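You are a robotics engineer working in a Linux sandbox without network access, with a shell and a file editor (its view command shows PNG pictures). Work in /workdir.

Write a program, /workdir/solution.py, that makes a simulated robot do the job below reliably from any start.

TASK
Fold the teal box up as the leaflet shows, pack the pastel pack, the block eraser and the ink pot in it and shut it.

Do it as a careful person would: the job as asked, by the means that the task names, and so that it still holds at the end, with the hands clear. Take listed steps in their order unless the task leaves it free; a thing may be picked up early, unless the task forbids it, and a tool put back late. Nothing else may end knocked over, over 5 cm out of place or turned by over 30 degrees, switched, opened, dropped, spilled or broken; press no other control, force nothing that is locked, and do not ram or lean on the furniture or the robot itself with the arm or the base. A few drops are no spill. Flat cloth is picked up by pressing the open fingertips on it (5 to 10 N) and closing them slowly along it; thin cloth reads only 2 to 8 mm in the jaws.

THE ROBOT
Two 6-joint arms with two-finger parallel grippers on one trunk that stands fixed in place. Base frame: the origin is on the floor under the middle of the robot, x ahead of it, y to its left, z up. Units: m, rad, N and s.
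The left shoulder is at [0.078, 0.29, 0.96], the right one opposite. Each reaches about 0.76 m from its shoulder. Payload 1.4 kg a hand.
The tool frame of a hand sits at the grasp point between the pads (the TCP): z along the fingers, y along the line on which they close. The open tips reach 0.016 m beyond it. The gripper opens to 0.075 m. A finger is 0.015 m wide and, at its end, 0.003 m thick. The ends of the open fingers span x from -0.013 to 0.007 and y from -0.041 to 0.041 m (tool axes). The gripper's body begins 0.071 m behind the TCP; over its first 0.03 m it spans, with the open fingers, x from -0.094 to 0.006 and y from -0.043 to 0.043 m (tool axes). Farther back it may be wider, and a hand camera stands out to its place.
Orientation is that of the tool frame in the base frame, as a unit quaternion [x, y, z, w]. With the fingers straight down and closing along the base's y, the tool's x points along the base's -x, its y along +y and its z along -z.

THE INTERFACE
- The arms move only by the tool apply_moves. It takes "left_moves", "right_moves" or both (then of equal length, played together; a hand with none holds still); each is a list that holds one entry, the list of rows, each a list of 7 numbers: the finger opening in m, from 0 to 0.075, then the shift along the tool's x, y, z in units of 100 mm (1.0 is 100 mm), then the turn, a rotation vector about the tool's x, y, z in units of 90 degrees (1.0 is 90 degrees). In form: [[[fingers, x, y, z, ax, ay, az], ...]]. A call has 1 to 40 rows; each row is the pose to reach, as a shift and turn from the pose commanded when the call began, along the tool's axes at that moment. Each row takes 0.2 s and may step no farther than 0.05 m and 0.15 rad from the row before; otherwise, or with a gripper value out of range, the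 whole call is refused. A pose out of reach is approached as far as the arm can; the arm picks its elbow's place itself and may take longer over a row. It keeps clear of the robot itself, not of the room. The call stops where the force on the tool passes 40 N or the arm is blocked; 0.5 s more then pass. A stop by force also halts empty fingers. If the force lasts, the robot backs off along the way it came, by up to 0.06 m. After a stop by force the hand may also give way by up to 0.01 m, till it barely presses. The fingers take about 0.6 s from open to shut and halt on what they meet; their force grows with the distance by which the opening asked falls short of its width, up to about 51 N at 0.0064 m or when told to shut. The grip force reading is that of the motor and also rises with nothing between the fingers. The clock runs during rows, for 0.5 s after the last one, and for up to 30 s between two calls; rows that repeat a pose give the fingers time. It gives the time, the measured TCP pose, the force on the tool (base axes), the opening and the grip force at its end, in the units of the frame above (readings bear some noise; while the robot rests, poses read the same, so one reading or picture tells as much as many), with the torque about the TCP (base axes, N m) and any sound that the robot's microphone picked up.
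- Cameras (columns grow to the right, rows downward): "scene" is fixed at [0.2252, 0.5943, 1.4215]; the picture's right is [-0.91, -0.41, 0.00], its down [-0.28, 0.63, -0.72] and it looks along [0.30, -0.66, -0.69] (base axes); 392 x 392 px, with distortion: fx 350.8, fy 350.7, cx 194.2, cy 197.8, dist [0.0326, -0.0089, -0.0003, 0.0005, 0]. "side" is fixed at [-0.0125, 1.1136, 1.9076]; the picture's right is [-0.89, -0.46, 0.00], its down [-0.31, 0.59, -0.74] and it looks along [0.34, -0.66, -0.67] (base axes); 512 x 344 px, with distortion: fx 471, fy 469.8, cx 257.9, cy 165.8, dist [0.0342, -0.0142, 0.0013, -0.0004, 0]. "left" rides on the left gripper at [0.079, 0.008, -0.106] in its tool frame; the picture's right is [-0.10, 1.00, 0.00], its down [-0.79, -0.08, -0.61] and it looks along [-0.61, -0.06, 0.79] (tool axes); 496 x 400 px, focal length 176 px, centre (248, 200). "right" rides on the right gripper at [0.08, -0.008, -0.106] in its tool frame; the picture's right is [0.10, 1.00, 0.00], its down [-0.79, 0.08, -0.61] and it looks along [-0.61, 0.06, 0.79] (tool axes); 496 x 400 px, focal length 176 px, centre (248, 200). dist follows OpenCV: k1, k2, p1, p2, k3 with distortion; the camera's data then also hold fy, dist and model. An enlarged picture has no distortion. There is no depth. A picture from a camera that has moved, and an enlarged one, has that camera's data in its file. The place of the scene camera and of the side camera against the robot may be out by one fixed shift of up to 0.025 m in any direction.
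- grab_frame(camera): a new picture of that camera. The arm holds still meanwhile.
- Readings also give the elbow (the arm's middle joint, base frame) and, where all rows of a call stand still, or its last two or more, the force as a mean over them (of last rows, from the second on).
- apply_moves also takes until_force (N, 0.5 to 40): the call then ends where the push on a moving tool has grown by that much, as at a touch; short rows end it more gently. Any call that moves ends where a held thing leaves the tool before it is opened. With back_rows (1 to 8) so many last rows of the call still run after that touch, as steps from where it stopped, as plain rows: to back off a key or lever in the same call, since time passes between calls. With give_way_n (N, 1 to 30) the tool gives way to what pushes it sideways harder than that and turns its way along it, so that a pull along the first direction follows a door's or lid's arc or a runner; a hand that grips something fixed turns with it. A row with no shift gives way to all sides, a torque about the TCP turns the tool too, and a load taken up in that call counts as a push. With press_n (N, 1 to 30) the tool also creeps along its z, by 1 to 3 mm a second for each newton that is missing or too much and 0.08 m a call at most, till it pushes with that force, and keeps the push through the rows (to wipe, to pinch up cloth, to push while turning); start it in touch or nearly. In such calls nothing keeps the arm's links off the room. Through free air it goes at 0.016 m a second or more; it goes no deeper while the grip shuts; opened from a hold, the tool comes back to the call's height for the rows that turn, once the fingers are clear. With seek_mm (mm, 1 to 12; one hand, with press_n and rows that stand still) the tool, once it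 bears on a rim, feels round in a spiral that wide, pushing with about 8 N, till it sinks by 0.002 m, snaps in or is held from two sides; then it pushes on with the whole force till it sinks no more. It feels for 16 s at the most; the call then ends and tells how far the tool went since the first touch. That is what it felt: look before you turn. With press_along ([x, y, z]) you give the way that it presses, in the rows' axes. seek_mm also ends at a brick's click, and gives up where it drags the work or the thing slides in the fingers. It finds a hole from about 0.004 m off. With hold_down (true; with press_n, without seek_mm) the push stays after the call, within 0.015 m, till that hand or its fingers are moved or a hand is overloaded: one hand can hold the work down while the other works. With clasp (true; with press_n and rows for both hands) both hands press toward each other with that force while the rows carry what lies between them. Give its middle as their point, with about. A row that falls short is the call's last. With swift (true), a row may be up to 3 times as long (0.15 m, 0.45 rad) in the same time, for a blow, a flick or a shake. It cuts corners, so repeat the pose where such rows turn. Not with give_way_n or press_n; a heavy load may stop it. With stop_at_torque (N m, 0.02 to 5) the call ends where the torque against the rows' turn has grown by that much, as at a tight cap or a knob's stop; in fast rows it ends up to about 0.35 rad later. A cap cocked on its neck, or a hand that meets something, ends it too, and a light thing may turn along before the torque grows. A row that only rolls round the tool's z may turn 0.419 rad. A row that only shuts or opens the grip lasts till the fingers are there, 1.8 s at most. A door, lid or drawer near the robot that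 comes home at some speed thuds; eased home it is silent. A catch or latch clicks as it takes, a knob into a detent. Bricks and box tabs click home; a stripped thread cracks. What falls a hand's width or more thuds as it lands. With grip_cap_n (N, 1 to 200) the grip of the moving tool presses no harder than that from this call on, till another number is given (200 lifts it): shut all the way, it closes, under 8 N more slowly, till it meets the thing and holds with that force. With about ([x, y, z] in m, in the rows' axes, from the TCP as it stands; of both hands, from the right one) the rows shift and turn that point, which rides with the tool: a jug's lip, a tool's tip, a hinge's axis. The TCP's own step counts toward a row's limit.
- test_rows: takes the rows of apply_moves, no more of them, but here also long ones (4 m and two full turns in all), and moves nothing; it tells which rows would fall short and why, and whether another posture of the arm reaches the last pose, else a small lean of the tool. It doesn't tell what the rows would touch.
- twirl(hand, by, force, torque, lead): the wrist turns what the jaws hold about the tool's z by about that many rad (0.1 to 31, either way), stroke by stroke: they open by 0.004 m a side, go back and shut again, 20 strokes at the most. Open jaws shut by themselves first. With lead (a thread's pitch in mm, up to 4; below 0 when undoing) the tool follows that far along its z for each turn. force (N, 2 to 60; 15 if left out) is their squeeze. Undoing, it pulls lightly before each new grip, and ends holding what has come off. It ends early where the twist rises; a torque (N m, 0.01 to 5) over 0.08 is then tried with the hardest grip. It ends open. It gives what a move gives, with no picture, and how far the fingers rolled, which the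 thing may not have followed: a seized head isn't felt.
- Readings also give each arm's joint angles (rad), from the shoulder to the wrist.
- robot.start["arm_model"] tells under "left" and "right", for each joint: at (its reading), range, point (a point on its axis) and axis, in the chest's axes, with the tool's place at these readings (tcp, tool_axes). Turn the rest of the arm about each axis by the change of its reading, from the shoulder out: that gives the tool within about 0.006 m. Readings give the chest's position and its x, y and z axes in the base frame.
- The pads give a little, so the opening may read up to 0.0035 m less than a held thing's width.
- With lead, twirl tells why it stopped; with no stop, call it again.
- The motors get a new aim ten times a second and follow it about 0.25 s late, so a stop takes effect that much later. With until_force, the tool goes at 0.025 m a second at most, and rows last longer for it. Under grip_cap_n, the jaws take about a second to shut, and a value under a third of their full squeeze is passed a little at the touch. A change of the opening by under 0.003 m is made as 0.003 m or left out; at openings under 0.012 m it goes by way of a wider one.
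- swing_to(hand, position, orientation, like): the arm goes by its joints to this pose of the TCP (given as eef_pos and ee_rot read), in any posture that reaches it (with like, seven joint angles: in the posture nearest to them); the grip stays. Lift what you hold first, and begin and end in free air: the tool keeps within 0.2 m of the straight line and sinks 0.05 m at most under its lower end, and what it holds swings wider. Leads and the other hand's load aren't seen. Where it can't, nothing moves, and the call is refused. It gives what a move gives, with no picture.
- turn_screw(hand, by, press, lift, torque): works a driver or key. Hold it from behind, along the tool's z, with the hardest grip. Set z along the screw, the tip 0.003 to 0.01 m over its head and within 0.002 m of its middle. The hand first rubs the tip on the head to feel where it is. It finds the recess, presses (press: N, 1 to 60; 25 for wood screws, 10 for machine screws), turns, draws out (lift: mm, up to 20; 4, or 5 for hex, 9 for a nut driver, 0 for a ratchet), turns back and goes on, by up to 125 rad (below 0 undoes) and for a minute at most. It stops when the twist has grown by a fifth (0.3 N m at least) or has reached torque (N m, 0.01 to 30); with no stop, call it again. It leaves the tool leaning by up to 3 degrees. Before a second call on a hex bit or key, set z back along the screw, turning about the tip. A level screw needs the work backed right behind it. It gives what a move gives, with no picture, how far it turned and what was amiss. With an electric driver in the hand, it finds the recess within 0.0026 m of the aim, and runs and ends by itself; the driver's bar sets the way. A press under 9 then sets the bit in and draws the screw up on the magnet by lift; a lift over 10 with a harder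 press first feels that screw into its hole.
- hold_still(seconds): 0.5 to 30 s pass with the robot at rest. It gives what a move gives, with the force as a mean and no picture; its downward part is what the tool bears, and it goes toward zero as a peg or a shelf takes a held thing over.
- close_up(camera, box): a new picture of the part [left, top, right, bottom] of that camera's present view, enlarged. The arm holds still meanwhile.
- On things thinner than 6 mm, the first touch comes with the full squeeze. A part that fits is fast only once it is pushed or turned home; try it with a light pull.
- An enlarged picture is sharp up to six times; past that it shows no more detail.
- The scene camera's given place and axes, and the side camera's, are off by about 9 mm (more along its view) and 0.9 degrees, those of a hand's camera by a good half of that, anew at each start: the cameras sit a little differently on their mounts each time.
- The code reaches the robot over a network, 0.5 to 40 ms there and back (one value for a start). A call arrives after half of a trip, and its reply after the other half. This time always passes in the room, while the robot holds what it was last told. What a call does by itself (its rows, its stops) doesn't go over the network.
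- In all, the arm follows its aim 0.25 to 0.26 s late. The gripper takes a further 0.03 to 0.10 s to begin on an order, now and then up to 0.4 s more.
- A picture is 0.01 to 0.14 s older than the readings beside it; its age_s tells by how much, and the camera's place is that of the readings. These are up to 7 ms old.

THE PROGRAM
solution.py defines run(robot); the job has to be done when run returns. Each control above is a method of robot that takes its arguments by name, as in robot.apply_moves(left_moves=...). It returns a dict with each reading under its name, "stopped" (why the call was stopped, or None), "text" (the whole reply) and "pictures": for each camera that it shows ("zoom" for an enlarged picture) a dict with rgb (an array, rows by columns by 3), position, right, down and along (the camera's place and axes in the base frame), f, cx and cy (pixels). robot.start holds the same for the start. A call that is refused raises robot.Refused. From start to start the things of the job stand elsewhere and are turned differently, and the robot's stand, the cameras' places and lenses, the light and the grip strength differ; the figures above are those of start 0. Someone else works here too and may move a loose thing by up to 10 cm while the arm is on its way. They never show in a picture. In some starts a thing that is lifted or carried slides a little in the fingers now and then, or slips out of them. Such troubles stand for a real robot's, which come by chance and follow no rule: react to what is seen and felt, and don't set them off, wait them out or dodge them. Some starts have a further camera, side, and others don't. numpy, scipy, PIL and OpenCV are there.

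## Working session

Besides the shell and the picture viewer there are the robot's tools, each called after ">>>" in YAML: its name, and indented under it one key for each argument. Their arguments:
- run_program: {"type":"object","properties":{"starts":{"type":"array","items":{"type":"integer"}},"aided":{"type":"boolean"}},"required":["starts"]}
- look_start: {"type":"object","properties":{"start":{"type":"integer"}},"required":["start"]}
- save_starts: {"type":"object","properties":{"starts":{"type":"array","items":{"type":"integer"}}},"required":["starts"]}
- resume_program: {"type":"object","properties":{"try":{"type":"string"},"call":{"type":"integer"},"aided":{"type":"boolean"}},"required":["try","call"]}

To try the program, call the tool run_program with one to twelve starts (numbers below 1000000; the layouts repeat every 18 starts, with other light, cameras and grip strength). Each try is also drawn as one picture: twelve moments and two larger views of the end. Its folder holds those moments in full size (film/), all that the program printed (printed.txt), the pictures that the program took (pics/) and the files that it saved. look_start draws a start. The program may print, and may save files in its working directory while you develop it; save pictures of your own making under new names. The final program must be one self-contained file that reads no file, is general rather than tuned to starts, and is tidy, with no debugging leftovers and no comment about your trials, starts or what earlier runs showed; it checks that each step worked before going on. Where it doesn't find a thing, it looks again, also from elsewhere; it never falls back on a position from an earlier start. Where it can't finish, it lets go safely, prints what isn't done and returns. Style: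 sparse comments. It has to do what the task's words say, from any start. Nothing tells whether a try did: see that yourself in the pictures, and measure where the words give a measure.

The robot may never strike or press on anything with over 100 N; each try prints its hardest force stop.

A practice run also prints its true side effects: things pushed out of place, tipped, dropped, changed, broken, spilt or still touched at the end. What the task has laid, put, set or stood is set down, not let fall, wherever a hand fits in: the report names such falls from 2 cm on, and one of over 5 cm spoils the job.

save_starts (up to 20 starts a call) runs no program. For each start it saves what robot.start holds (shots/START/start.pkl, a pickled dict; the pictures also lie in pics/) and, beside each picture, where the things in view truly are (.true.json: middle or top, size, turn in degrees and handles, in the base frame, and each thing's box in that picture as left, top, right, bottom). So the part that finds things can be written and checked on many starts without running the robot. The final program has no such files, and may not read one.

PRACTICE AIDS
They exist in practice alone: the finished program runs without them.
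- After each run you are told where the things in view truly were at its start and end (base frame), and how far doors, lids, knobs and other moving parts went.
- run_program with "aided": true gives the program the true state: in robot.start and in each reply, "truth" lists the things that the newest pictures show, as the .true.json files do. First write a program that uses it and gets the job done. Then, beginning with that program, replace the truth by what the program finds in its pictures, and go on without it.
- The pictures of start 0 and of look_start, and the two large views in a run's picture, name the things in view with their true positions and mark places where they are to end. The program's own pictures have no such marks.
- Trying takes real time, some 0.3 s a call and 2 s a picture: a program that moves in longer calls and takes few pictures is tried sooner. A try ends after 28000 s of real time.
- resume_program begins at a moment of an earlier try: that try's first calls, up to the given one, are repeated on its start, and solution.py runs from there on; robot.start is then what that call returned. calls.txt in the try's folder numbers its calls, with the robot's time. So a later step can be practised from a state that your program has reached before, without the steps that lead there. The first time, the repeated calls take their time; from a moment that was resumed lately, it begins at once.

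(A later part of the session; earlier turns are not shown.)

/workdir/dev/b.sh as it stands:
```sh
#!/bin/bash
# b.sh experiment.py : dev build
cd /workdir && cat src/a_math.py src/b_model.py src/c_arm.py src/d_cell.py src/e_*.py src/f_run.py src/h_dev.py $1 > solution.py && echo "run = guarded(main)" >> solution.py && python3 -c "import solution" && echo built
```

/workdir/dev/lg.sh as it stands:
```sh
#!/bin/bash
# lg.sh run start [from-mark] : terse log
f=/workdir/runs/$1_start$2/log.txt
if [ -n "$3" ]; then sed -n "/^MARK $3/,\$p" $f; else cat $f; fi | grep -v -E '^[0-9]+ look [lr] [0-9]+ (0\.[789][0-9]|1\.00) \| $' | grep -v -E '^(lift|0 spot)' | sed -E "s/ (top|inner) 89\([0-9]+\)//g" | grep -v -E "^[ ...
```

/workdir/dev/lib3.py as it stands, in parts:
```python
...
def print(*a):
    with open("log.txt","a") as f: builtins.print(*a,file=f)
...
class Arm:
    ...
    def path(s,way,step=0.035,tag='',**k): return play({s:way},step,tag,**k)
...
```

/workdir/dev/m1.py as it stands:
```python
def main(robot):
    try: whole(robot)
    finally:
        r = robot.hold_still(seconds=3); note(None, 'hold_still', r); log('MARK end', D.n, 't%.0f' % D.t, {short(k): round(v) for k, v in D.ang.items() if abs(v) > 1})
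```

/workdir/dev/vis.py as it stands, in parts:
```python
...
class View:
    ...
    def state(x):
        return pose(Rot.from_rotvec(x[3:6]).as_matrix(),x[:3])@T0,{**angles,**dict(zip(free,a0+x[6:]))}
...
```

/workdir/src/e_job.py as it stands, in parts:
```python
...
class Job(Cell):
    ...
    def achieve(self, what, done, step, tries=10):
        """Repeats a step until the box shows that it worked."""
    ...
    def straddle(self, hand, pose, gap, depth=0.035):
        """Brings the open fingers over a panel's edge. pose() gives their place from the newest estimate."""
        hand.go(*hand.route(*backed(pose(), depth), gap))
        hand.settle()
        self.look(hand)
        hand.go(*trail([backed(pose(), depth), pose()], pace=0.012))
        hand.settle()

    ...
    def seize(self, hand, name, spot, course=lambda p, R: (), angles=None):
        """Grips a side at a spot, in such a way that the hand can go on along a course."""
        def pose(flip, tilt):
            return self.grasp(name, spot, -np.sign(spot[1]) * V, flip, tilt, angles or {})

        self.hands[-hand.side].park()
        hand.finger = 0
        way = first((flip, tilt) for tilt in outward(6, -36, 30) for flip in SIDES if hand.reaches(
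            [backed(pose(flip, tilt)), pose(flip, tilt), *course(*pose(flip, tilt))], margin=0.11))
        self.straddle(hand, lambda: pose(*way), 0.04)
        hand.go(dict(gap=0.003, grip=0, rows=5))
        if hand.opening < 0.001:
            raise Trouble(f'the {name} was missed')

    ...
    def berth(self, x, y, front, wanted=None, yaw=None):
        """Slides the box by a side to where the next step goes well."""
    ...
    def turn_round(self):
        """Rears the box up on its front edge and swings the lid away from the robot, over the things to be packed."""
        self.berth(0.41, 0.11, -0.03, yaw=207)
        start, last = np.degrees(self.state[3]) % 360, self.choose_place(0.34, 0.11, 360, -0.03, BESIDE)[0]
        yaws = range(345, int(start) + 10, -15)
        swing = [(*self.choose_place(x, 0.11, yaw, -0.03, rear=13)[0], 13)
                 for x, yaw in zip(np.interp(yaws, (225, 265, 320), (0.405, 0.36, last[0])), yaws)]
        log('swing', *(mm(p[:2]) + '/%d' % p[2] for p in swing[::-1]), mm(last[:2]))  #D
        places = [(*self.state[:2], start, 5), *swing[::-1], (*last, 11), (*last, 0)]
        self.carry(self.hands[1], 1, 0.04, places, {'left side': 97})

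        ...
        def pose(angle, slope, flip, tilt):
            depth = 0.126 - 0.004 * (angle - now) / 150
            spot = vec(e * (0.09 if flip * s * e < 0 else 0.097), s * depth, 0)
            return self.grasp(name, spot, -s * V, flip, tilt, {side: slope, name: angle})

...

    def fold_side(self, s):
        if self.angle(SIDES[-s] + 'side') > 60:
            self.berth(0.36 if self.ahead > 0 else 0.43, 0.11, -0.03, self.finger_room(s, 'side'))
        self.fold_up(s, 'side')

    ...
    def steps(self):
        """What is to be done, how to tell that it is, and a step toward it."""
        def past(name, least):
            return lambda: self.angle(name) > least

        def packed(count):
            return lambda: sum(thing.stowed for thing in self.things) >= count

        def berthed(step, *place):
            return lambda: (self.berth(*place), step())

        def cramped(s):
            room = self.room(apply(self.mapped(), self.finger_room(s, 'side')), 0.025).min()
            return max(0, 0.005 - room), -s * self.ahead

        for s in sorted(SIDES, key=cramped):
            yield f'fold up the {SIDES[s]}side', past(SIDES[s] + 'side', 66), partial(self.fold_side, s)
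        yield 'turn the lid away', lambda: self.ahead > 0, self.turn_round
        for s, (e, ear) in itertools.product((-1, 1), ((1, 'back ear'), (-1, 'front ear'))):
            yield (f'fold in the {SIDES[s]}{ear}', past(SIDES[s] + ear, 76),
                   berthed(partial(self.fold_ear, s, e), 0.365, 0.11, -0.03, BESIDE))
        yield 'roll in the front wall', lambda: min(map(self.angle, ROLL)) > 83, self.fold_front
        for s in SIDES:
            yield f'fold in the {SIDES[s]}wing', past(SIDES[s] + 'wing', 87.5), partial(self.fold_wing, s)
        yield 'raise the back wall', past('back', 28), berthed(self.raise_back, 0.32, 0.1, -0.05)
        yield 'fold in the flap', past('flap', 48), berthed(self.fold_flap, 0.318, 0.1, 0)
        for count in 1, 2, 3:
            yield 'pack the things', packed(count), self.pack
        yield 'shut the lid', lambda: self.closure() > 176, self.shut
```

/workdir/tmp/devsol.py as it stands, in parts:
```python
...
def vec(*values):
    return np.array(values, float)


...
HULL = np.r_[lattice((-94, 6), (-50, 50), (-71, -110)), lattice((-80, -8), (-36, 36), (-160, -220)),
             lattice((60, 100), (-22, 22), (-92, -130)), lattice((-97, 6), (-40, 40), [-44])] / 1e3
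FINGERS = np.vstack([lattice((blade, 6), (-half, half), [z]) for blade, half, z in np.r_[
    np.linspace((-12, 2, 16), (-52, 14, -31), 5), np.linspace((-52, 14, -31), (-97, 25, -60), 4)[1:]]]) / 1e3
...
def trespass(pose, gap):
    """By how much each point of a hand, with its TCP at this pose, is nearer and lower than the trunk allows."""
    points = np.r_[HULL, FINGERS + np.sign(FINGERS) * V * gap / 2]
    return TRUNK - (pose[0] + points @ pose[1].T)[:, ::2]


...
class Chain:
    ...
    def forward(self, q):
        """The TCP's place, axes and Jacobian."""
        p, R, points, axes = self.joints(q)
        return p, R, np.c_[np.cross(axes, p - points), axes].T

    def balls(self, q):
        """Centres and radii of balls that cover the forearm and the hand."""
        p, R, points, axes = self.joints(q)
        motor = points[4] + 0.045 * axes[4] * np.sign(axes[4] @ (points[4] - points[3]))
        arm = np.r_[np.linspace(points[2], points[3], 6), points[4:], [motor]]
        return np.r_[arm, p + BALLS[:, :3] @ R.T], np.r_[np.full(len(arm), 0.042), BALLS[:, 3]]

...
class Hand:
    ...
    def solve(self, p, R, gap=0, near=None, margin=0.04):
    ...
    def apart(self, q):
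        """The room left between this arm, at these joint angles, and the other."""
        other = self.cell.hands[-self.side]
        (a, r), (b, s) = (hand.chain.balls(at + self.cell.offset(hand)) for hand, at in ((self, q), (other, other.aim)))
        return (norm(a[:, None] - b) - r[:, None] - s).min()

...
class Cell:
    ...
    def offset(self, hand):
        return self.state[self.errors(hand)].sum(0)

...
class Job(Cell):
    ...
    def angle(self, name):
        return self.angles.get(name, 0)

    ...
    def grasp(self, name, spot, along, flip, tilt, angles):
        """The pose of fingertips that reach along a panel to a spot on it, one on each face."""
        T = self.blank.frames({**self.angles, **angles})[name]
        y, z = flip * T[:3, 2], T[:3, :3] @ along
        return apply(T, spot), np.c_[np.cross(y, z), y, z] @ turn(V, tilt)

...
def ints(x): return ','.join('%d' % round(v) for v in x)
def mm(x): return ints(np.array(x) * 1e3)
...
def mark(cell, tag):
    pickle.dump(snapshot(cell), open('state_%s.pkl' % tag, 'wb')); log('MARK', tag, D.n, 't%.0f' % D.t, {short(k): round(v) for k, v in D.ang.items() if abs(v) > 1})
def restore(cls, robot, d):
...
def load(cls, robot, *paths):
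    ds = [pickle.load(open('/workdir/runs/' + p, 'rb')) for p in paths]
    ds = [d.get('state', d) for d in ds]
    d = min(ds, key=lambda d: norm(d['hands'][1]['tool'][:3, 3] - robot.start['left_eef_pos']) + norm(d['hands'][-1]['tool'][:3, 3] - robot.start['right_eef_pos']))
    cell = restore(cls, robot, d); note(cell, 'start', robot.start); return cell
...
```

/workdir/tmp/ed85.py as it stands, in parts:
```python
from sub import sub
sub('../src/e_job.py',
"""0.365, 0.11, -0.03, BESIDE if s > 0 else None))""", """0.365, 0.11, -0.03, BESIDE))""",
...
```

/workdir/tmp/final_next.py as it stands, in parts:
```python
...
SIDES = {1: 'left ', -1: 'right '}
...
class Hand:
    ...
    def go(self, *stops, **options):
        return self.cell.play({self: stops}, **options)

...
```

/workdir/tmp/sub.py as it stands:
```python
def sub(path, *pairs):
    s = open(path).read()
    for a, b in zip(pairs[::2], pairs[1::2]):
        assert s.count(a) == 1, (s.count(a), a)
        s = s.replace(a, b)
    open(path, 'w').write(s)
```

```bash
cd /workdir && sed -n 160,172p runs/084_start300/calls.txt | cut -c1-400; ls runs/084_start300/pics | head -80 | tr '\n' ' '; ls runs/084_start300/film; ls runs/084_start300 | tr '\n' ' ' | cut -c1-1500
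```

```text
160 277.9 s apply_moves
161 277.9 s grab_frame
162 285.7 s apply_moves
163 286.4 s apply_moves
164 286.4 s grab_frame
165 288.5 s apply_moves
166 289.2 s apply_moves
167 289.9 s apply_moves
168 290.6 s apply_moves
169 293.3 s apply_moves
170 294.1 s swing_to
171 294.8 s swing_to
172 296.3 s apply_moves
000_left.json 000_left.png 000_right.json 000_right.png 000_scene.json 000_scene.png 000_side.json 000_side.png 003_left.json 003_left.png 005_left.json 005_left.png 007_left.json 007_left.png 009_left.json 009_left.png 012_left.json 012_left.png 015_right.json 015_right.png 017_right.json 017_right.png 019_right.json 019_right.png 022_right.json 022_right.png 024_right.json 024_right.png 029_left.json 029_left.png 030_right.json 030_right.png 036_left.json 036_left.png 041_right.json 041_right.png 053_left.json 053_left.png 061_left.json 061_left.png 067_right.json 067_right.png 079_left.json 079_left.png 084_left.json 084_left.png 099_left.json 099_left.png 105_right.json 105_right.png 113_right.json 113_right.png 117_right.json 117_right.png 123_left.json 123_left.png 134_right.json 134_right.png 139_right.json 139_right.png 156_right.json 156_right.png 157_left.json 157_left.png 161_left.json 161_left.png 167_left.json 167_left.png 171_left.json 171_left.png 177_left.json 177_left.png 180_left.json 180_left.png 184_right.json 184_right.png 191_right.json 191_right.png 195_right.json 195_right.png 00_0s.png
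01_39s.png
02_76s.png
03_126s.png
04_182s.png
05_265s.png
06_374s.png
07_524s.png
08_716s.png
09_838s.png
10_981s.png
11_1094s.png
calls.txt film film.png fit_027.jpg fit_032.jpg fit_036.jpg fit_046.jpg fit_052.jpg fit_057.jpg fit_067.jpg fit_071.jpg fit_082.jpg fit_087.jpg fit_094.jpg fit_097.jpg fit_102.jpg fit_112.jpg fit_116.jpg fit_130.jpg fit_131.jpg fit_134.jpg fit_140.jpg fit_143.jpg fit_148.jpg fit_151.jpg fit_155.jpg fit_161.jpg fit_164.jpg fit_177.jpg fit_183.jpg fit_188.jpg fit_191.jpg fit_196.jpg fit_199.jpg fit_203.jpg fit_209.jpg fit_212.jpg fit_220.jpg fit_224.jpg fit_228.jpg fit_234.jpg fit_237.jpg fit_243.jpg fit_246.jpg fit_253.jpg fit_258.jpg fit_264.jpg fit_271.jpg fit_278.jpg fit_281.jpg fit_285.jpg fit_293.jpg fit_296.jpg fit_310.jpg fit_320.jpg fit_324.jpg fit_328.jpg fit_339.jpg fit_343.jpg fit_349.jpg fit_353.jpg fit_368.jpg fit_373.jpg fit_377.jpg fit_387.jpg fit_391.jpg fit_405.jpg fit_409.jpg fit_412.jpg fit_419.jpg fit_423.jpg fit_434.jpg fit_438.jpg fit_443.jpg fit_450.jpg fit_458.jpg fit_461.jpg fit_467.jpg fit_473.jpg fit_476.jpg fit_484.jpg fit_493.jpg fit_496.jpg fit_503.jpg fit_512.jpg fit_517.jpg fit_544.jpg log.txt look_032.pkl look_036.pkl look_046.pkl look_052.pkl look_057.pkl look_067.pkl look_071.pkl look_082.pkl look_087.pkl look_094.pkl look_097.pkl look_102.pkl look_112.pkl look_116.pkl look_130.pkl look_131.pkl look_134.pkl look_140.pkl look_143.pkl look_148.pkl look_151.pkl look_155.pkl look_161.pkl look_164.pkl look_183.pkl look_188.pkl look_191.pkl look_196.pkl look_199.pkl look_203.pkl look_209.pkl look_212.pkl look_220.pkl look_224.pkl look_228.pkl look_
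```

```bash
cd /workdir && dev/b.sh dev/m1.py && cp solution.py tmp/devsol.py && cat > tmp/k13.py <<'EOF'
import sys, pickle; sys.path.insert(0, '/workdir/tmp')
import devsol as S
from devsol import *
S.log = lambda *a: None
for f, lead in ('look_164', 40), ('look_203', 57):
    j = restore(Job, None, pickle.load(open('/workdir/runs/084_start300/%s.pkl' % f, 'rb'))['state'])
    h = j.hands[-1]; print(f, j.state[:4], np.degrees(j.offset(h)), np.degrees(j.offset(j.hands[1])))
    s, e, flip, tilt, now = -1, -1, -1, -24, j.angle('right front ear')
    q = h.aim
    for a in np.linspace(lead, 125, 9):
        spot = vec(e * (0.09 if flip * s * e < 0 else 0.097), s * (0.126 - 0.004 * (a - now) / 150), 0)
        p, R = j.grasp('right front ear', spot, -s * V, flip, tilt, {'right side': 80, 'right front ear': a})
        q = h.solve(p, R, 0.004, q)
        out = []
        for off in 0, 1:
            P, A, _ = h.chain.forward(q + off * j.offset(h)); pts = P + np.r_[HULL, FINGERS] @ A.T
            t = trespass((P, A), 0.004).min(1); i = t.argmax()
            out.append('tres %.0f at %s lowhull %.0f' % (t.max() * 1e3, mm(pts[i]), 1e3 * ((P + HULL @ A.T)[:, 2].min() - .74)))
        c, r = h.chain.balls(q + j.offset(h))
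        print('%.0f' % a, ints(np.degrees(q)), out, 'apart %.0f' % (1e3 * h.apart(q)), 'wrist', mm(c[5]), mm(c[6]), mm(c[8]))
print(np.degrees(h.chain.limits).round())
EOF
python3 tmp/k13.py
```

```text
built
look_164 [ 0.326  0.055  0.744 -0.018] [-0.454 -0.479  1.35   1.797  1.336  1.447] [ 0.68  -0.783  1.188 -0.513 -0.564  0.67 ]
40 47,22,127,22,58,-94 ['tres -7 at 171,-26,869 lowhull 71', 'tres -4 at 166,-35,866 lowhull 71'] apart 102 wrist 261,-90,1023 294,-56,954 325,-24,958
51 47,21,129,16,58,-82 ['tres -11 at 178,-9,873 lowhull 69', 'tres -7 at 174,-18,869 lowhull 68'] apart 101 wrist 256,-95,1021 293,-57,957 323,-25,965
61 47,20,131,10,59,-70 ['tres -21 at 188,6,876 lowhull 67', 'tres -17 at 184,-2,871 lowhull 67'] apart 95 wrist 251,-100,1020 292,-58,959 321,-27,972
72 47,20,133,4,61,-58 ['tres -33 at 200,20,879 lowhull 65', 'tres -31 at 198,11,873 lowhull 66'] apart 91 wrist 247,-104,1018 290,-59,962 319,-28,978
82 47,19,134,0,64,-46 ['tres -40 at 207,11,901 lowhull 65', 'tres -38 at 205,3,896 lowhull 65'] apart 90 wrist 243,-108,1015 289,-59,964 317,-30,983
93 47,19,135,-4,68,-35 ['tres -51 at 218,-83,875 lowhull 65', 'tres -45 at 212,-92,873 lowhull 65'] apart 91 wrist 239,-110,1013 287,-60,966 314,-31,986
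104 47,19,136,-7,71,-25 ['tres -47 at 214,-73,877 lowhull 65', 'tres -41 at 208,-82,875 lowhull 65'] apart 95 wrist 237,-112,1012 286,-60,967 312,-32,989
114 47,19,137,-9,76,-15 ['tres -35 at 202,-154,838 lowhull 65', 'tres -25 at 192,-164,840 lowhull 65'] apart 94 wrist 235,-113,1011 284,-60,967 311,-32,991
125 47,19,137,-10,80,-5 ['tres -17 at 184,-140,841 lowhull 65', 'tres -7 at 174,-149,842 lowhull 66'] apart 92 wrist 234,-113,1010 283,-60,968 310,-32,991
look_203 [0.323 0.062 0.744 0.009] [-0.606 -0.685  0.921  2.284  1.388  1.185] [ 0.464 -1.144  1.074  0.004 -0.027  0.768]
57 48,21,129,13,59,-75 ['tres -13 at 180,3,874 lowhull 66', 'tres -11 at 178,-5,871 lowhull 68'] apart 96 wrist 254,-92,1022 292,-51,959 322,-20,970
66 48,21,131,8,60,-66 ['tres -21 at 188,15,876 lowhull 65', 'tres -20 at 187,7,873 lowhull 67'] apart 92 wrist 250,-96,1020 291,-52,961 320,-21,975
74 48,20,132,4,62,-56 ['tres -32 at 199,25,879 lowhull 64', 'tres -31 at 198,17,875 lowhull 67'] apart 90 wrist 247,-99,1018 290,-53,963 319,-22,979
82 48,20,133,0,64,-47 ['tres -38 at 203,14,900 lowhull 64', 'tres -36 at 203,7,897 lowhull 66'] apart 89 wrist 244,-102,1017 289,-54,965 317,-23,983
91 48,20,134,-3,66,-38 ['tres -47 at 214,22,902 lowhull 64', 'tres -46 at 213,-90,874 lowhull 66'] apart 90 wrist 241,-104,1015 287,-54,966 315,-25,986
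100 48,20,135,-6,69,-30 ['tres -47 at 214,-74,875 lowhull 64', 'tres -43 at 210,-82,875 lowhull 66'] apart 92 wrist 239,-106,1013 286,-54,967 313,-25,989
108 48,20,136,-8,73,-21 ['tres -44 at 211,-66,877 lowhull 64', 'tres -39 at 206,-167,840 lowhull 66'] apart 93 wrist 237,-107,1012 285,-55,968 312,-26,990
116 48,19,136,-9,76,-13 ['tres -31 at 198,-149,838 lowhull 64', 'tres -23 at 190,-158,841 lowhull 66'] apart 93 wrist 236,-108,1011 284,-55,968 310,-26,992
125 48,19,136,-10,79,-5 ['tres -17 at 184,-138,840 lowhull 64', 'tres -10 at 177,-146,843 lowhull 67'] apart 91 wrist 235,-108,1011 284,-54,969 309,-26,992
[[-148.  173.]
 [ -88.  118.]
 [  22.  175.]
 [ -88.   88.]
 [   2.  178.]
 [-118.  118.]]
```

View /workdir/runs/084_start300/fit_164.jpg

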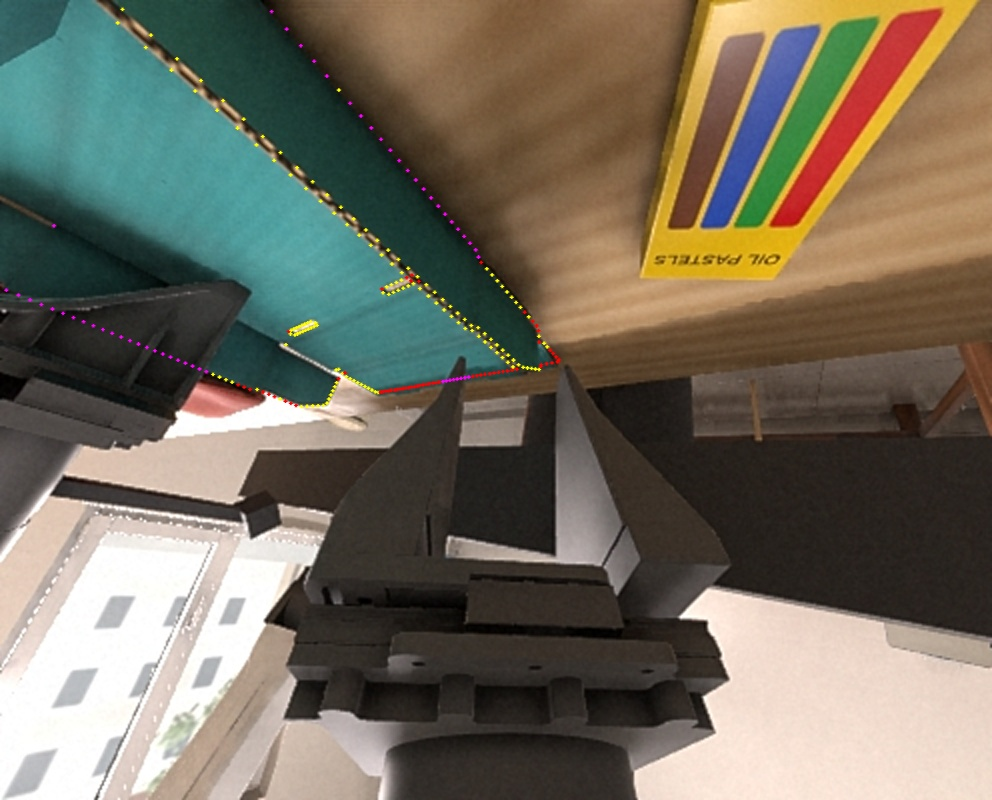

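```bash
cd /workdir/tmp && cat > ed86.py <<'EOF'
from sub import sub
sub('../src/e_job.py',
"""        self.straddle(hand, lambda: pose(*way), 0.04)
        hand.go(dict(gap=0.003, grip=0, rows=5))
""",
"""        self.straddle(hand, lambda: pose(*way), 0.052 if angles else 0.04)
        hand.go(dict(gap=0.003, grip=0, rows=5))
""",
"""        self.berth(0.41, 0.11, -0.03, yaw=207)
""",
"""        if not self.stands(1):
            return self.fold_side(1)
        self.berth(0.41, 0.11, -0.03, yaw=207)
""",
"""    def fold_side(self, s):
""",
"""    def stands(self, s):
        \"\"\"Whether a side has been bent well over and stays about upright.\"\"\"
        name = SIDES[s] + 'side'
        return name in self.deepest and self.angle(name) > 66

    def fold_side(self, s):
""",
"""past(SIDES[s] + 'side', 66), partial(self.fold_side, s)""",
"""partial(self.stands, s), partial(self.fold_side, s)""")
EOF
python3 ed86.py && cd .. && cat > dev/x12.py <<'EOF'
def main(robot):
    j = load(Job, robot, '084_start336/state_00.pkl')
    for i, step in enumerate(list(j.steps())[:4]):
        j.achieve(*step); mark(j, 'r%d' % i)
EOF
dev/b.sh dev/x12.py
```

```text
built
```

>>> resume_program:
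  try: "084_start336"
  call: 71
  aided: true

```text
start 336: the program ran to its end; ended at 288 s after 87 calls; force stops 0; side effects: kit box is still touched; picture: runs/085_start336/film.png
truly, at the start (base frame, m): teal box middle [0.433, 0.058, 0.742], turned 87.0 degrees; pastel pack middle [0.268, -0.112, 0.748], turned 77.0 degrees; teal box inside top [0.432, 0.058, 0.743], turned 87.0 degrees; block eraser middle [0.353, -0.169, 0.748], turned 7.0 degrees; ink pot middle [0.378, -0.236, 0.755], turned 95.0 degrees; teal box lid middle [0.267, 0.068, 0.742], turned to 0.1 degrees (shut 90.0, open 0.0); teal box lid flap middle [0.191, 0.073, 0.742], turned to -0.0 degrees (shut 90.0, open 0.0); teal box back wall middle [0.348, 0.063, 0.742], turned to -0.0 degrees (shut 90.0, open 0.0); teal box left lid wing middle [0.258, -0.045, 0.742], turned to 0.0 degrees (shut 90.0, open 0.0); teal box right lid wing middle [0.272, 0.181, 0.742], turned to 0.0 degrees (shut 90.0, open 0.0); teal box left back ear middle [0.341, -0.06, 0.742], turned to 0.0 degrees (shut 90.0, open 0.0); teal box right back ear middle [0.356, 0.186, 0.742], turned to 0.0 degrees (shut 90.0, open 0.0); teal box left side middle [0.426, -0.065, 0.742], turned to -0.0 degrees (shut 90.0, open 0.0); teal box right side middle [0.441, 0.181, 0.742], turned to -0.0 degrees (shut 90.0, open 0.0); folded red t-shirt middle [0.345, 0.32, 0.771], turned -89.0 degrees; teal box front wall middle [0.519, 0.053, 0.742], turned to -0.1 degrees (shut 90.0, open 0.0)
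truly, at the end (base frame, m): teal box middle [0.335, 0.058, 0.741], turned -91.0 degrees; pastel pack middle [0.267, -0.123, 0.748], turned 79.0 degrees; teal box inside top [0.337, 0.058, 0.743], turned -91.0 degrees; block eraser middle [0.353, -0.169, 0.748], turned 7.0 degrees; ink pot middle [0.378, -0.236, 0.755], turned 95.0 degrees; teal box right back ear middle [0.397, -0.023, 0.767], turned to 85.8 degrees (shut 90.0, open 0.0); teal box left side middle [0.336, 0.165, 0.763], turned to 76.6 degrees (shut 90.0, open 0.0); teal box right side middle [0.334, -0.047, 0.763], turned to 79.7 degrees (shut 90.0, open 0.0); teal box left front ear middle [0.249, 0.166, 0.762], turned to -1.3 degrees (shut 90.0, open 0.0); teal box front wall middle [0.25, 0.059, 0.742], turned to 1.0 degrees (shut 90.0, open 0.0); teal box left back ear middle [0.422, 0.164, 0.762], turned to -0.2 degrees (shut 90.0, open 0.0); teal box back wall middle [0.421, 0.058, 0.741], turned to 0.0 degrees (shut 90.0, open 0.0); teal box wall top middle [0.225, 0.06, 0.742], turned to 1.3 degrees (shut 90.0, open 0.0); teal box inner wall middle [0.2, 0.06, 0.744], turned to 1.4 degrees (shut 90.0, open 0.0); teal box right lid wing middle [0.503, -0.056, 0.742], turned to 0.3 degrees (shut 90.0, open 0.0); teal box lid middle [0.502, 0.057, 0.742], turned to 0.2 degrees (shut 90.0, open 0.0)
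truly, parts that move: teal box lid turns from 90 (shut) to 0 (open) degrees: 0.1 at the start, 0 to 0.3 on the way, 0.2 at the end; teal box lid flap turns from 90 (shut) to 0 (open) degrees: -0 at the start, -0 to -0 on the way, -0 at the end; teal box back wall turns from 90 (shut) to 0 (open) degrees: -0 at the start, -0.5 to 0.1 on the way, 0 at the end; teal box left lid wing turns from 90 (shut) to 0 (open) degrees: 0 at the start, 0 to 0.1 on the way, 0.1 at the end; teal box right lid wing turns from 90 (shut) to 0 (open) degrees: 0 at the start, 0 to 0.3 on the way, 0.3 at the end; teal box left back ear turns from 90 (shut) to 0 (open) degrees: 0 at the start, -1.4 to 0.1 on the way, -0.2 at the end; teal box right back ear turns from 90 (shut) to 0 (open) degrees: 0 at the start, -2.4 to 146.1 on the way, 85.8 at the end; teal box left side turns from 90 (shut) to 0 (open) degrees: -0 at the start, -0 to 132.2 on the way, 76.6 at the end
```

```bash
cd /workdir && W=170 dev/lg.sh 085 336 | head -40; python3 dev/final.py && wc -l solution.py && grep -c '#D' solution.py; awk 'length > 120' solution.py | wc -l; python3 -m pyflakes solution.py 2>&1 | head; cp solution.py tmp/final_086.py; cp -r src tmp/src_bak_086; sed -n 1,30p solution.py
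```

```text
75 look l 168 0.78 | box 0.434 0.054 176 t0 LBE -1 LS 68 LFE -1
76 hold l@2,-44,1 e2,1,-2 f0,5,-21 g0 | 
84 over r@1,83,24 e1,3,-3 f0,-4,-1 g41 | box 0.434 0.054 177 t0 LS 128
87 look l 145 0.76 | LS 77
MARK r0 87 t137 {'LBE': -1, 'LS': 77, 'LFE': -1}
92 hold r@5,43,-4 e5,-2,-7 f0,-7,-18 g0 | 
96 edge l@-1,-137,2 e-1,4,2 f0,15,-1 g41 | 
pry 7/-0/3 7/-1/3 13/-0/8 14/-0/9 17/-1/12 21/-0/14 39/1/31 141/49/45
106 look r 121 0.89 LS 81(77) | RS 45
110 look r 146 0.84 LS 81(77) | 
111 hold r@7,47,-4 e7,2,-7 f0,-4,-20 g0 | 
122 over l@-2,-77,28 e-2,3,1 f-1,5,-2 g40 | box 0.434 0.054 176 t0 RS 134
125 look r 115 0.79 LS 82(77) RS 56(80) | RBE -1 RS 80 RFE -1
126 look l 150 0.68 LS 80(77) | 
MARK r1 126 t213 {'LBE': -1, 'RBE': -1, 'LS': 77, 'RS': 80, 'RFE': -1, 'LFE': -1}
berth 410,100 201.0 gain 0.092
129 look l 140 0.90 LS 80(77) | 
132 carried l@68,-148,28 e2,0,-1 f0,0,1 g2 | box 0.411 0.107 -159 t0 RS 82
134 look l 152 0.75 RS 85(82) | box 0.413 0.107 -159 t0
swing 405,40/225 388,40/240 371,40/255 357,40/270 349,40/285 341,40/300 333,40/315 330,50/330 330,80/345 330,60
138 look l 156 0.86 RS 84(82) | 
143 carried l@16,-65,31 e2,0,2 f-1,0,-1 g2 | box 0.336 0.062 0 t2 MOVED shirt -3,5,2 MOVED pack -1,-11,2 LBE -0 LS 97 RS 80 front 2 top 1
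145 look l 166 0.87 | box 0.335 0.059 -1 t0 LS 77
MARK r2 145 t256 {'RBE': -1, 'LS': 77, 'RS': 80, 'top': 1, 'LFE': -1}
148 look l 193 0.94 RS 83(80) | inner 1
149 hold l@-12,50,0 e-2,5,-3 f0,-1,-20 g0 | 
plan right back ear 0,150 (80, 1, 0)
154 rolled r@37,-90,23 e2,1,-1 f0,0,0 g4 | RBE 145
158 look r 279 0.68 LS 79(77) | RBE 86
MARK r3 158 t288 {'RBE': 86, 'LS': 77, 'RS': 80, 'top': 1, 'LFE': -1, 'inner': 1}
unused [] []
1951 lines; long: 0
1951 solution.py
0
0
python3.13: No module named pyflakes
"""Folds the teal mailer box, packs three things in it and shuts it.

Most places are given in the box's frame: origin under the middle of its floor,
U toward the lid, V to the left, UP upward. Lengths are in m, angles in degrees.
"""
import itertools
import re
from contextlib import suppress
from functools import partial

import cv2
import numpy as np
from scipy.ndimage import map_coordinates
from scipy.optimize import minimize
from scipy.spatial import KDTree
from scipy.spatial.transform import Rotation

U, V, UP = np.eye(3)
ZERO = np.zeros(3)
DOWN = np.diag([-1.0, 1.0, -1.0])


class Trouble(Exception):
    """A step can't go on as planned."""


def first(plans):
    for plan in plans:
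        return plan
    raise Trouble('no hand reaches')
```

>>> run_program:
  starts: [360,361,362,363,364,365,366,367,368,369,370,371]
  aided: false

```text
start 360: the program ran to its end; ended at 974 s after 470 calls; force stops 0; side effects: ink pot was let fall 4 cm into its place; picture: runs/086_start360/film.png
truly, at the start (base frame, m): teal box middle [0.411, 0.104, 0.741], turned -85.0 degrees; pastel pack middle [0.433, -0.11, 0.748], turned -36.0 degrees; teal box inside top [0.413, 0.104, 0.743], turned -85.0 degrees; block eraser middle [0.319, -0.12, 0.748], turned 38.0 degrees; ink pot middle [0.638, -0.056, 0.755], turned 167.0 degrees; teal box wall top middle [0.301, 0.094, 0.741], turned to -0.0 degrees (shut 90.0, open 0.0); teal box front wall middle [0.326, 0.096, 0.741], turned to -0.0 degrees (shut 90.0, open 0.0); teal box inner wall middle [0.276, 0.092, 0.741], turned to 0.0 degrees (shut 90.0, open 0.0); teal box right front ear middle [0.334, -0.026, 0.741], turned to -0.0 degrees (shut 90.0, open 0.0); teal box left front ear middle [0.313, 0.219, 0.741], turned to -0.0 degrees (shut 90.0, open 0.0); teal box right side middle [0.422, -0.019, 0.741], turned to 0.0 degrees (shut 90.0, open 0.0); teal box left side middle [0.4, 0.227, 0.741], turned to 0.0 degrees (shut 90.0, open 0.0); teal box back wall middle [0.496, 0.111, 0.741], turned to -0.0 degrees (shut 90.0, open 0.0); teal box right back ear middle [0.506, -0.011, 0.741], turned to 0.0 degrees (shut 90.0, open 0.0); teal box left back ear middle [0.485, 0.234, 0.741], turned to 0.0 degrees (shut 90.0, open 0.0); teal box lid middle [0.577, 0.118, 0.741], turned to -0.0 degrees (shut 90.0, open 0.0)
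truly, at the end (base frame, m): teal box middle [0.353, 0.108, 0.741], turned -87.0 degrees; pastel pack middle [0.352, 0.061, 0.751], turned -87.0 degrees; teal box inside top [0.354, 0.108, 0.743], turned -87.0 degrees; block eraser middle [0.352, 0.121, 0.751], turned -118.0 degrees; ink pot middle [0.361, 0.171, 0.758], turned -78.0 degrees; folded red t-shirt middle [0.445, 0.42, 0.771], turned -89.0 degrees; folded red t-shirt middle [0.455, 0.424, 0.75], turned -91.0 degrees; teal box left lid wing middle [0.352, 0.204, 0.77], turned to 90.9 degrees (shut 90.0, open 0.0); teal box left side middle [0.348, 0.209, 0.763], turned to 89.3 degrees (shut 90.0, open 0.0); teal box left front ear middle [0.288, 0.179, 0.763], turned to 89.5 degrees (shut 90.0, open 0.0); teal box left back ear middle [0.41, 0.188, 0.763], turned to 89.3 degrees (shut 90.0, open 0.0); teal box wall top middle [0.292, 0.105, 0.785], turned to 87.2 degrees (shut 90.0, open 0.0); teal box lid flap middle [0.3, 0.105, 0.77], turned to 87.4 degrees (shut 90.0, open 0.0); teal box lid middle [0.36, 0.108, 0.786], turned to 91.8 degrees (shut 90.0, open 0.0); teal box front wall middle [0.288, 0.104, 0.763], turned to 89.3 degrees (shut 90.0, open 0.0); teal box inner wall middle [0.296, 0.105, 0.764], turned to 91.8 degrees (shut 90.0, open 0.0)
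truly, parts that move: teal box wall top turns from 90 (shut) to 0 (open) degrees: -0 at the start, -0 to 97.2 on the way, 87.2 at the end; teal box front wall turns from 90 (shut) to 0 (open) degrees: -0 at the start, -0 to 91.5 on the way, 89.3 at the end; teal box inner wall turns from 90 (shut) to 0 (open) degrees: 0 at the start, 0 to 109.9 on the way, 91.8 at the end; teal box right front ear turns from 90 (shut) to 0 (open) degrees: -0 at the start, -3.1 to 147.4 on the way, 89.5 at the end; teal box left front ear turns from 90 (shut) to 0 (open) degrees: -0 at the start, -0.7 to 145.8 on the way, 89.5 at the end; teal box right side turns from 90 (shut) to 0 (open) degrees: 0 at the start, 0 to 135.9 on the way, 89.5 at the end; teal box left side turns from 90 (shut) to 0 (open) degrees: 0 at the start, 0 to 134.5 on the way, 89.3 at the end; teal box back wall turns from 90 (shut) to 0 (open) degrees: -0 at the start, -0.9 to 90.6 on the way, 86.9 at the end
The box is folded, packed and shut.

start 361: the program ran to its end; ended at 1070 s after 514 calls; force stops 0; side effects: none; picture: runs/086_start361/film.png
truly, at the start (base frame, m): teal box middle [0.458, 0.07, 0.741], turned -98.0 degrees; pastel pack middle [0.592, -0.158, 0.748], turned 8.0 degrees; teal box inside top [0.459, 0.07, 0.743], turned -98.0 degrees; block eraser middle [0.444, -0.137, 0.748], turned -69.0 degrees; ink pot middle [0.689, -0.136, 0.755], turned -34.0 degrees; teal box inner wall middle [0.324, 0.088, 0.741], turned to 0.0 degrees (shut 90.0, open 0.0); teal box wall top middle [0.348, 0.085, 0.741], turned to -0.0 degrees (shut 90.0, open 0.0); teal box front wall middle [0.373, 0.081, 0.741], turned to -0.0 degrees (shut 90.0, open 0.0);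 teal box right front ear middle [0.354, -0.04, 0.741], turned to -0.0 degrees (shut 90.0, open 0.0); teal box right side middle [0.441, -0.052, 0.741], turned to 0.0 degrees (shut 90.0, open 0.0); teal box left front ear middle [0.387, 0.204, 0.741], turned to -0.0 degrees (shut 90.0, open 0.0); teal box right back ear middle [0.526, -0.063, 0.741], turned to 0.0 degrees (shut 90.0, open 0.0); teal box left side middle [0.474, 0.192, 0.741], turned to 0.0 degrees (shut 90.0, open 0.0); teal box back wall middle [0.543, 0.059, 0.741], turned to -0.0 degrees (shut 90.0, open 0.0); teal box right lid wing middle [0.61, -0.064, 0.741], turned to 0.0 degrees (shut 90.0, open 0.0); teal box left back ear middle [0.558, 0.181, 0.741], turned to 0.0 degrees (shut 90.0, open 0.0)
truly, at the end (base frame, m): teal box middle [0.363, 0.104, 0.741], turned -85.0 degrees; pastel pack middle [0.367, 0.056, 0.751], turned -85.0 degrees; teal box inside top [0.365, 0.104, 0.743], turned -85.0 degrees; block eraser middle [0.37, 0.114, 0.751], turned -116.0 degrees; ink pot middle [0.354, 0.165, 0.758], turned 4.0 degrees; teal box left side middle [0.355, 0.206, 0.763], turned to 89.2 degrees (shut 90.0, open 0.0); teal box left lid wing middle [0.36, 0.201, 0.769], turned to 90.4 degrees (shut 90.0, open 0.0); folded red t-shirt middle [0.495, 0.37, 0.771], turned -89.0 degrees; teal box left front ear middle [0.297, 0.174, 0.763], turned to 89.5 degrees (shut 90.0, open 0.0); folded red t-shirt middle [0.505, 0.374, 0.75], turned -91.0 degrees; teal box left back ear middle [0.418, 0.186, 0.763], turned to 89.3 degrees (shut 90.0, open 0.0); teal box wall top middle [0.303, 0.099, 0.785], turned to 85.9 degrees (shut 90.0, open 0.0); teal box lid middle [0.371, 0.105, 0.785], turned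 to 92.7 degrees (shut 90.0, open 0.0); teal box lid flap middle [0.311, 0.1, 0.768], turned to 86.7 degrees (shut 90.0, open 0.0); teal box inner wall middle [0.306, 0.1, 0.764], turned to 93.1 degrees (shut 90.0, open 0.0); teal box front wall middle [0.299, 0.099, 0.763], turned to 89.3 degrees (shut 90.0, open 0.0)
truly, parts that move: teal box inner wall turns from 90 (shut) to 0 (open) degrees: 0 at the start, 0 to 110.6 on the way, 93.1 at the end; teal box wall top turns from 90 (shut) to 0 (open) degrees: -0 at the start, -0 to 95.8 on the way, 85.9 at the end; teal box front wall turns from 90 (shut) to 0 (open) degrees: -0 at the start, -0 to 91.4 on the way, 89.3 at the end; teal box right front ear turns from 90 (shut) to 0 (open) degrees: -0 at the start, -1.7 to 144.8 on the way, 89.5 at the end; teal box right side turns from 90 (shut) to 0 (open) degrees: 0 at the start, 0 to 135.1 on the way, 89.2 at the end; teal box left front ear turns from 90 (shut) to 0 (open) degrees: -0 at the start, -2 to 145.6 on the way, 89.5 at the end; teal box right back ear turns from 90 (shut) to 0 (open) degrees: 0 at the start, -1.7 to 146.1 on the way, 89.3 at the end; teal box left side turns from 90 (shut) to 0 (open) degrees: 0 at the start, 0 to 135.3 on the way, 89.2 at the end
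The box is folded, packed and shut.

start 362: the program ran to its end; ended at 926 s after 436 calls; force stops 0; side effects: none; picture: runs/086_start362/film.png
truly, at the start (base frame, m): teal box middle [0.408, 0.099, 0.741], turned -61.0 degrees; pastel pack middle [0.295, -0.12, 0.748], turned -59.0 degrees; teal box inside top [0.41, 0.1, 0.743], turned -61.0 degrees; block eraser middle [0.523, -0.106, 0.748], turned -145.0 degrees; ink pot middle [0.588, -0.108, 0.755], turned -59.0 degrees; teal box left front ear middle [0.272, 0.163, 0.741], turned to -0.0 degrees (shut 90.0, open 0.0); teal box front wall middle [0.334, 0.057, 0.741], turned to -0.0 degrees (shut 90.0, open 0.0); teal box wall top middle [0.312, 0.045, 0.741], turned to -0.0 degrees (shut 90.0, open 0.0); teal box inner wall middle [0.291, 0.033, 0.741], turned to 0.0 degrees (shut 90.0, open 0.0); teal box left side middle [0.348, 0.206, 0.741], turned to 0.0 degrees (shut 90.0, open 0.0); teal box right front ear middle [0.392, -0.051, 0.741], turned to -0.0 degrees (shut 90.0, open 0.0); teal box left back ear middle [0.422, 0.248, 0.741], turned to 0.0 degrees (shut 90.0, open 0.0); teal box back wall middle [0.483, 0.141, 0.741], turned to -0.0 degrees (shut 90.0, open 0.0); teal box right side middle [0.469, -0.008, 0.741], turned to 0.0 degrees (shut 90.0, open 0.0); teal box left lid wing middle [0.5, 0.28, 0.741], turned to 0.0 degrees (shut 90.0, open 0.0); teal box right back ear middle [0.543, 0.034, 0.741], turned to 0.0 degrees (shut 90.0, open 0.0)
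truly, at the end (base frame, m): teal box middle [0.365, 0.089, 0.741], turned -87.0 degrees; pastel pack middle [0.363, 0.039, 0.751], turned -87.0 degrees; teal box inside top [0.367, 0.089, 0.743], turned -87.0 degrees; block eraser middle [0.366, 0.094, 0.751], turned 94.0 degrees; ink pot middle [0.361, 0.146, 0.758], turned -12.0 degrees; folded red t-shirt middle [0.445, 0.42, 0.771], turned -89.0 degrees; folded red t-shirt middle [0.455, 0.424, 0.75], turned -91.0 degrees; teal box left side middle [0.36, 0.191, 0.763], turned to 89.1 degrees (shut 90.0, open 0.0); teal box left lid wing middle [0.365, 0.186, 0.769], turned to 90.2 degrees (shut 90.0, open 0.0); teal box left front ear middle [0.301, 0.161, 0.763], turned to 89.5 degrees (shut 90.0, open 0.0); teal box left back ear middle [0.422, 0.169, 0.763], turned to 89.3 degrees (shut 90.0, open 0.0); teal box wall top middle [0.304, 0.086, 0.785], turned to 88.2 degrees (shut 90.0, open 0.0); teal box lid middle [0.373, 0.089, 0.785], turned to 92.9 degrees (shut 90.0, open 0.0); teal box lid flap middle [0.313, 0.086, 0.767], turned to 86.5 degrees (shut 90.0, open 0.0); teal box inner wall middle [0.308, 0.086, 0.764], turned to 90.8 degrees (shut 90.0, open 0.0); teal box front wall middle [0.301, 0.086, 0.763], turned to 89.3 degrees (shut 90.0, open 0.0)
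truly, parts that move: teal box left front ear turns from 90 (shut) to 0 (open) degrees: -0 at the start, -1.6 to 145.4 on the way, 89.5 at the end; teal box front wall turns from 90 (shut) to 0 (open) degrees: -0 at the start, -0 to 91.5 on the way, 89.3 at the end; teal box wall top turns from 90 (shut) to 0 (open) degrees: -0 at the start, -0 to 96.6 on the way, 88.2 at the end; teal box inner wall turns from 90 (shut) to 0 (open) degrees: 0 at the start, 0 to 109.9 on the way, 90.8 at the end; teal box left side turns from 90 (shut) to 0 (open) degrees: 0 at the start, 0 to 135.1 on the way, 89.1 at the end; teal box right front ear turns from 90 (shut) to 0 (open) degrees: -0 at the start, -2.3 to 144.4 on the way, 89.5 at the end; teal box left back ear turns from 90 (shut) to 0 (open) degrees: 0 at the start, -1.6 to 147.2 on the way, 89.3 at the end; teal box back wall turns from 90 (shut) to 0 (open) degrees: -0 at the start, -0.6 to 90.6 on the way, 87 at the end
The box is folded, packed and shut.

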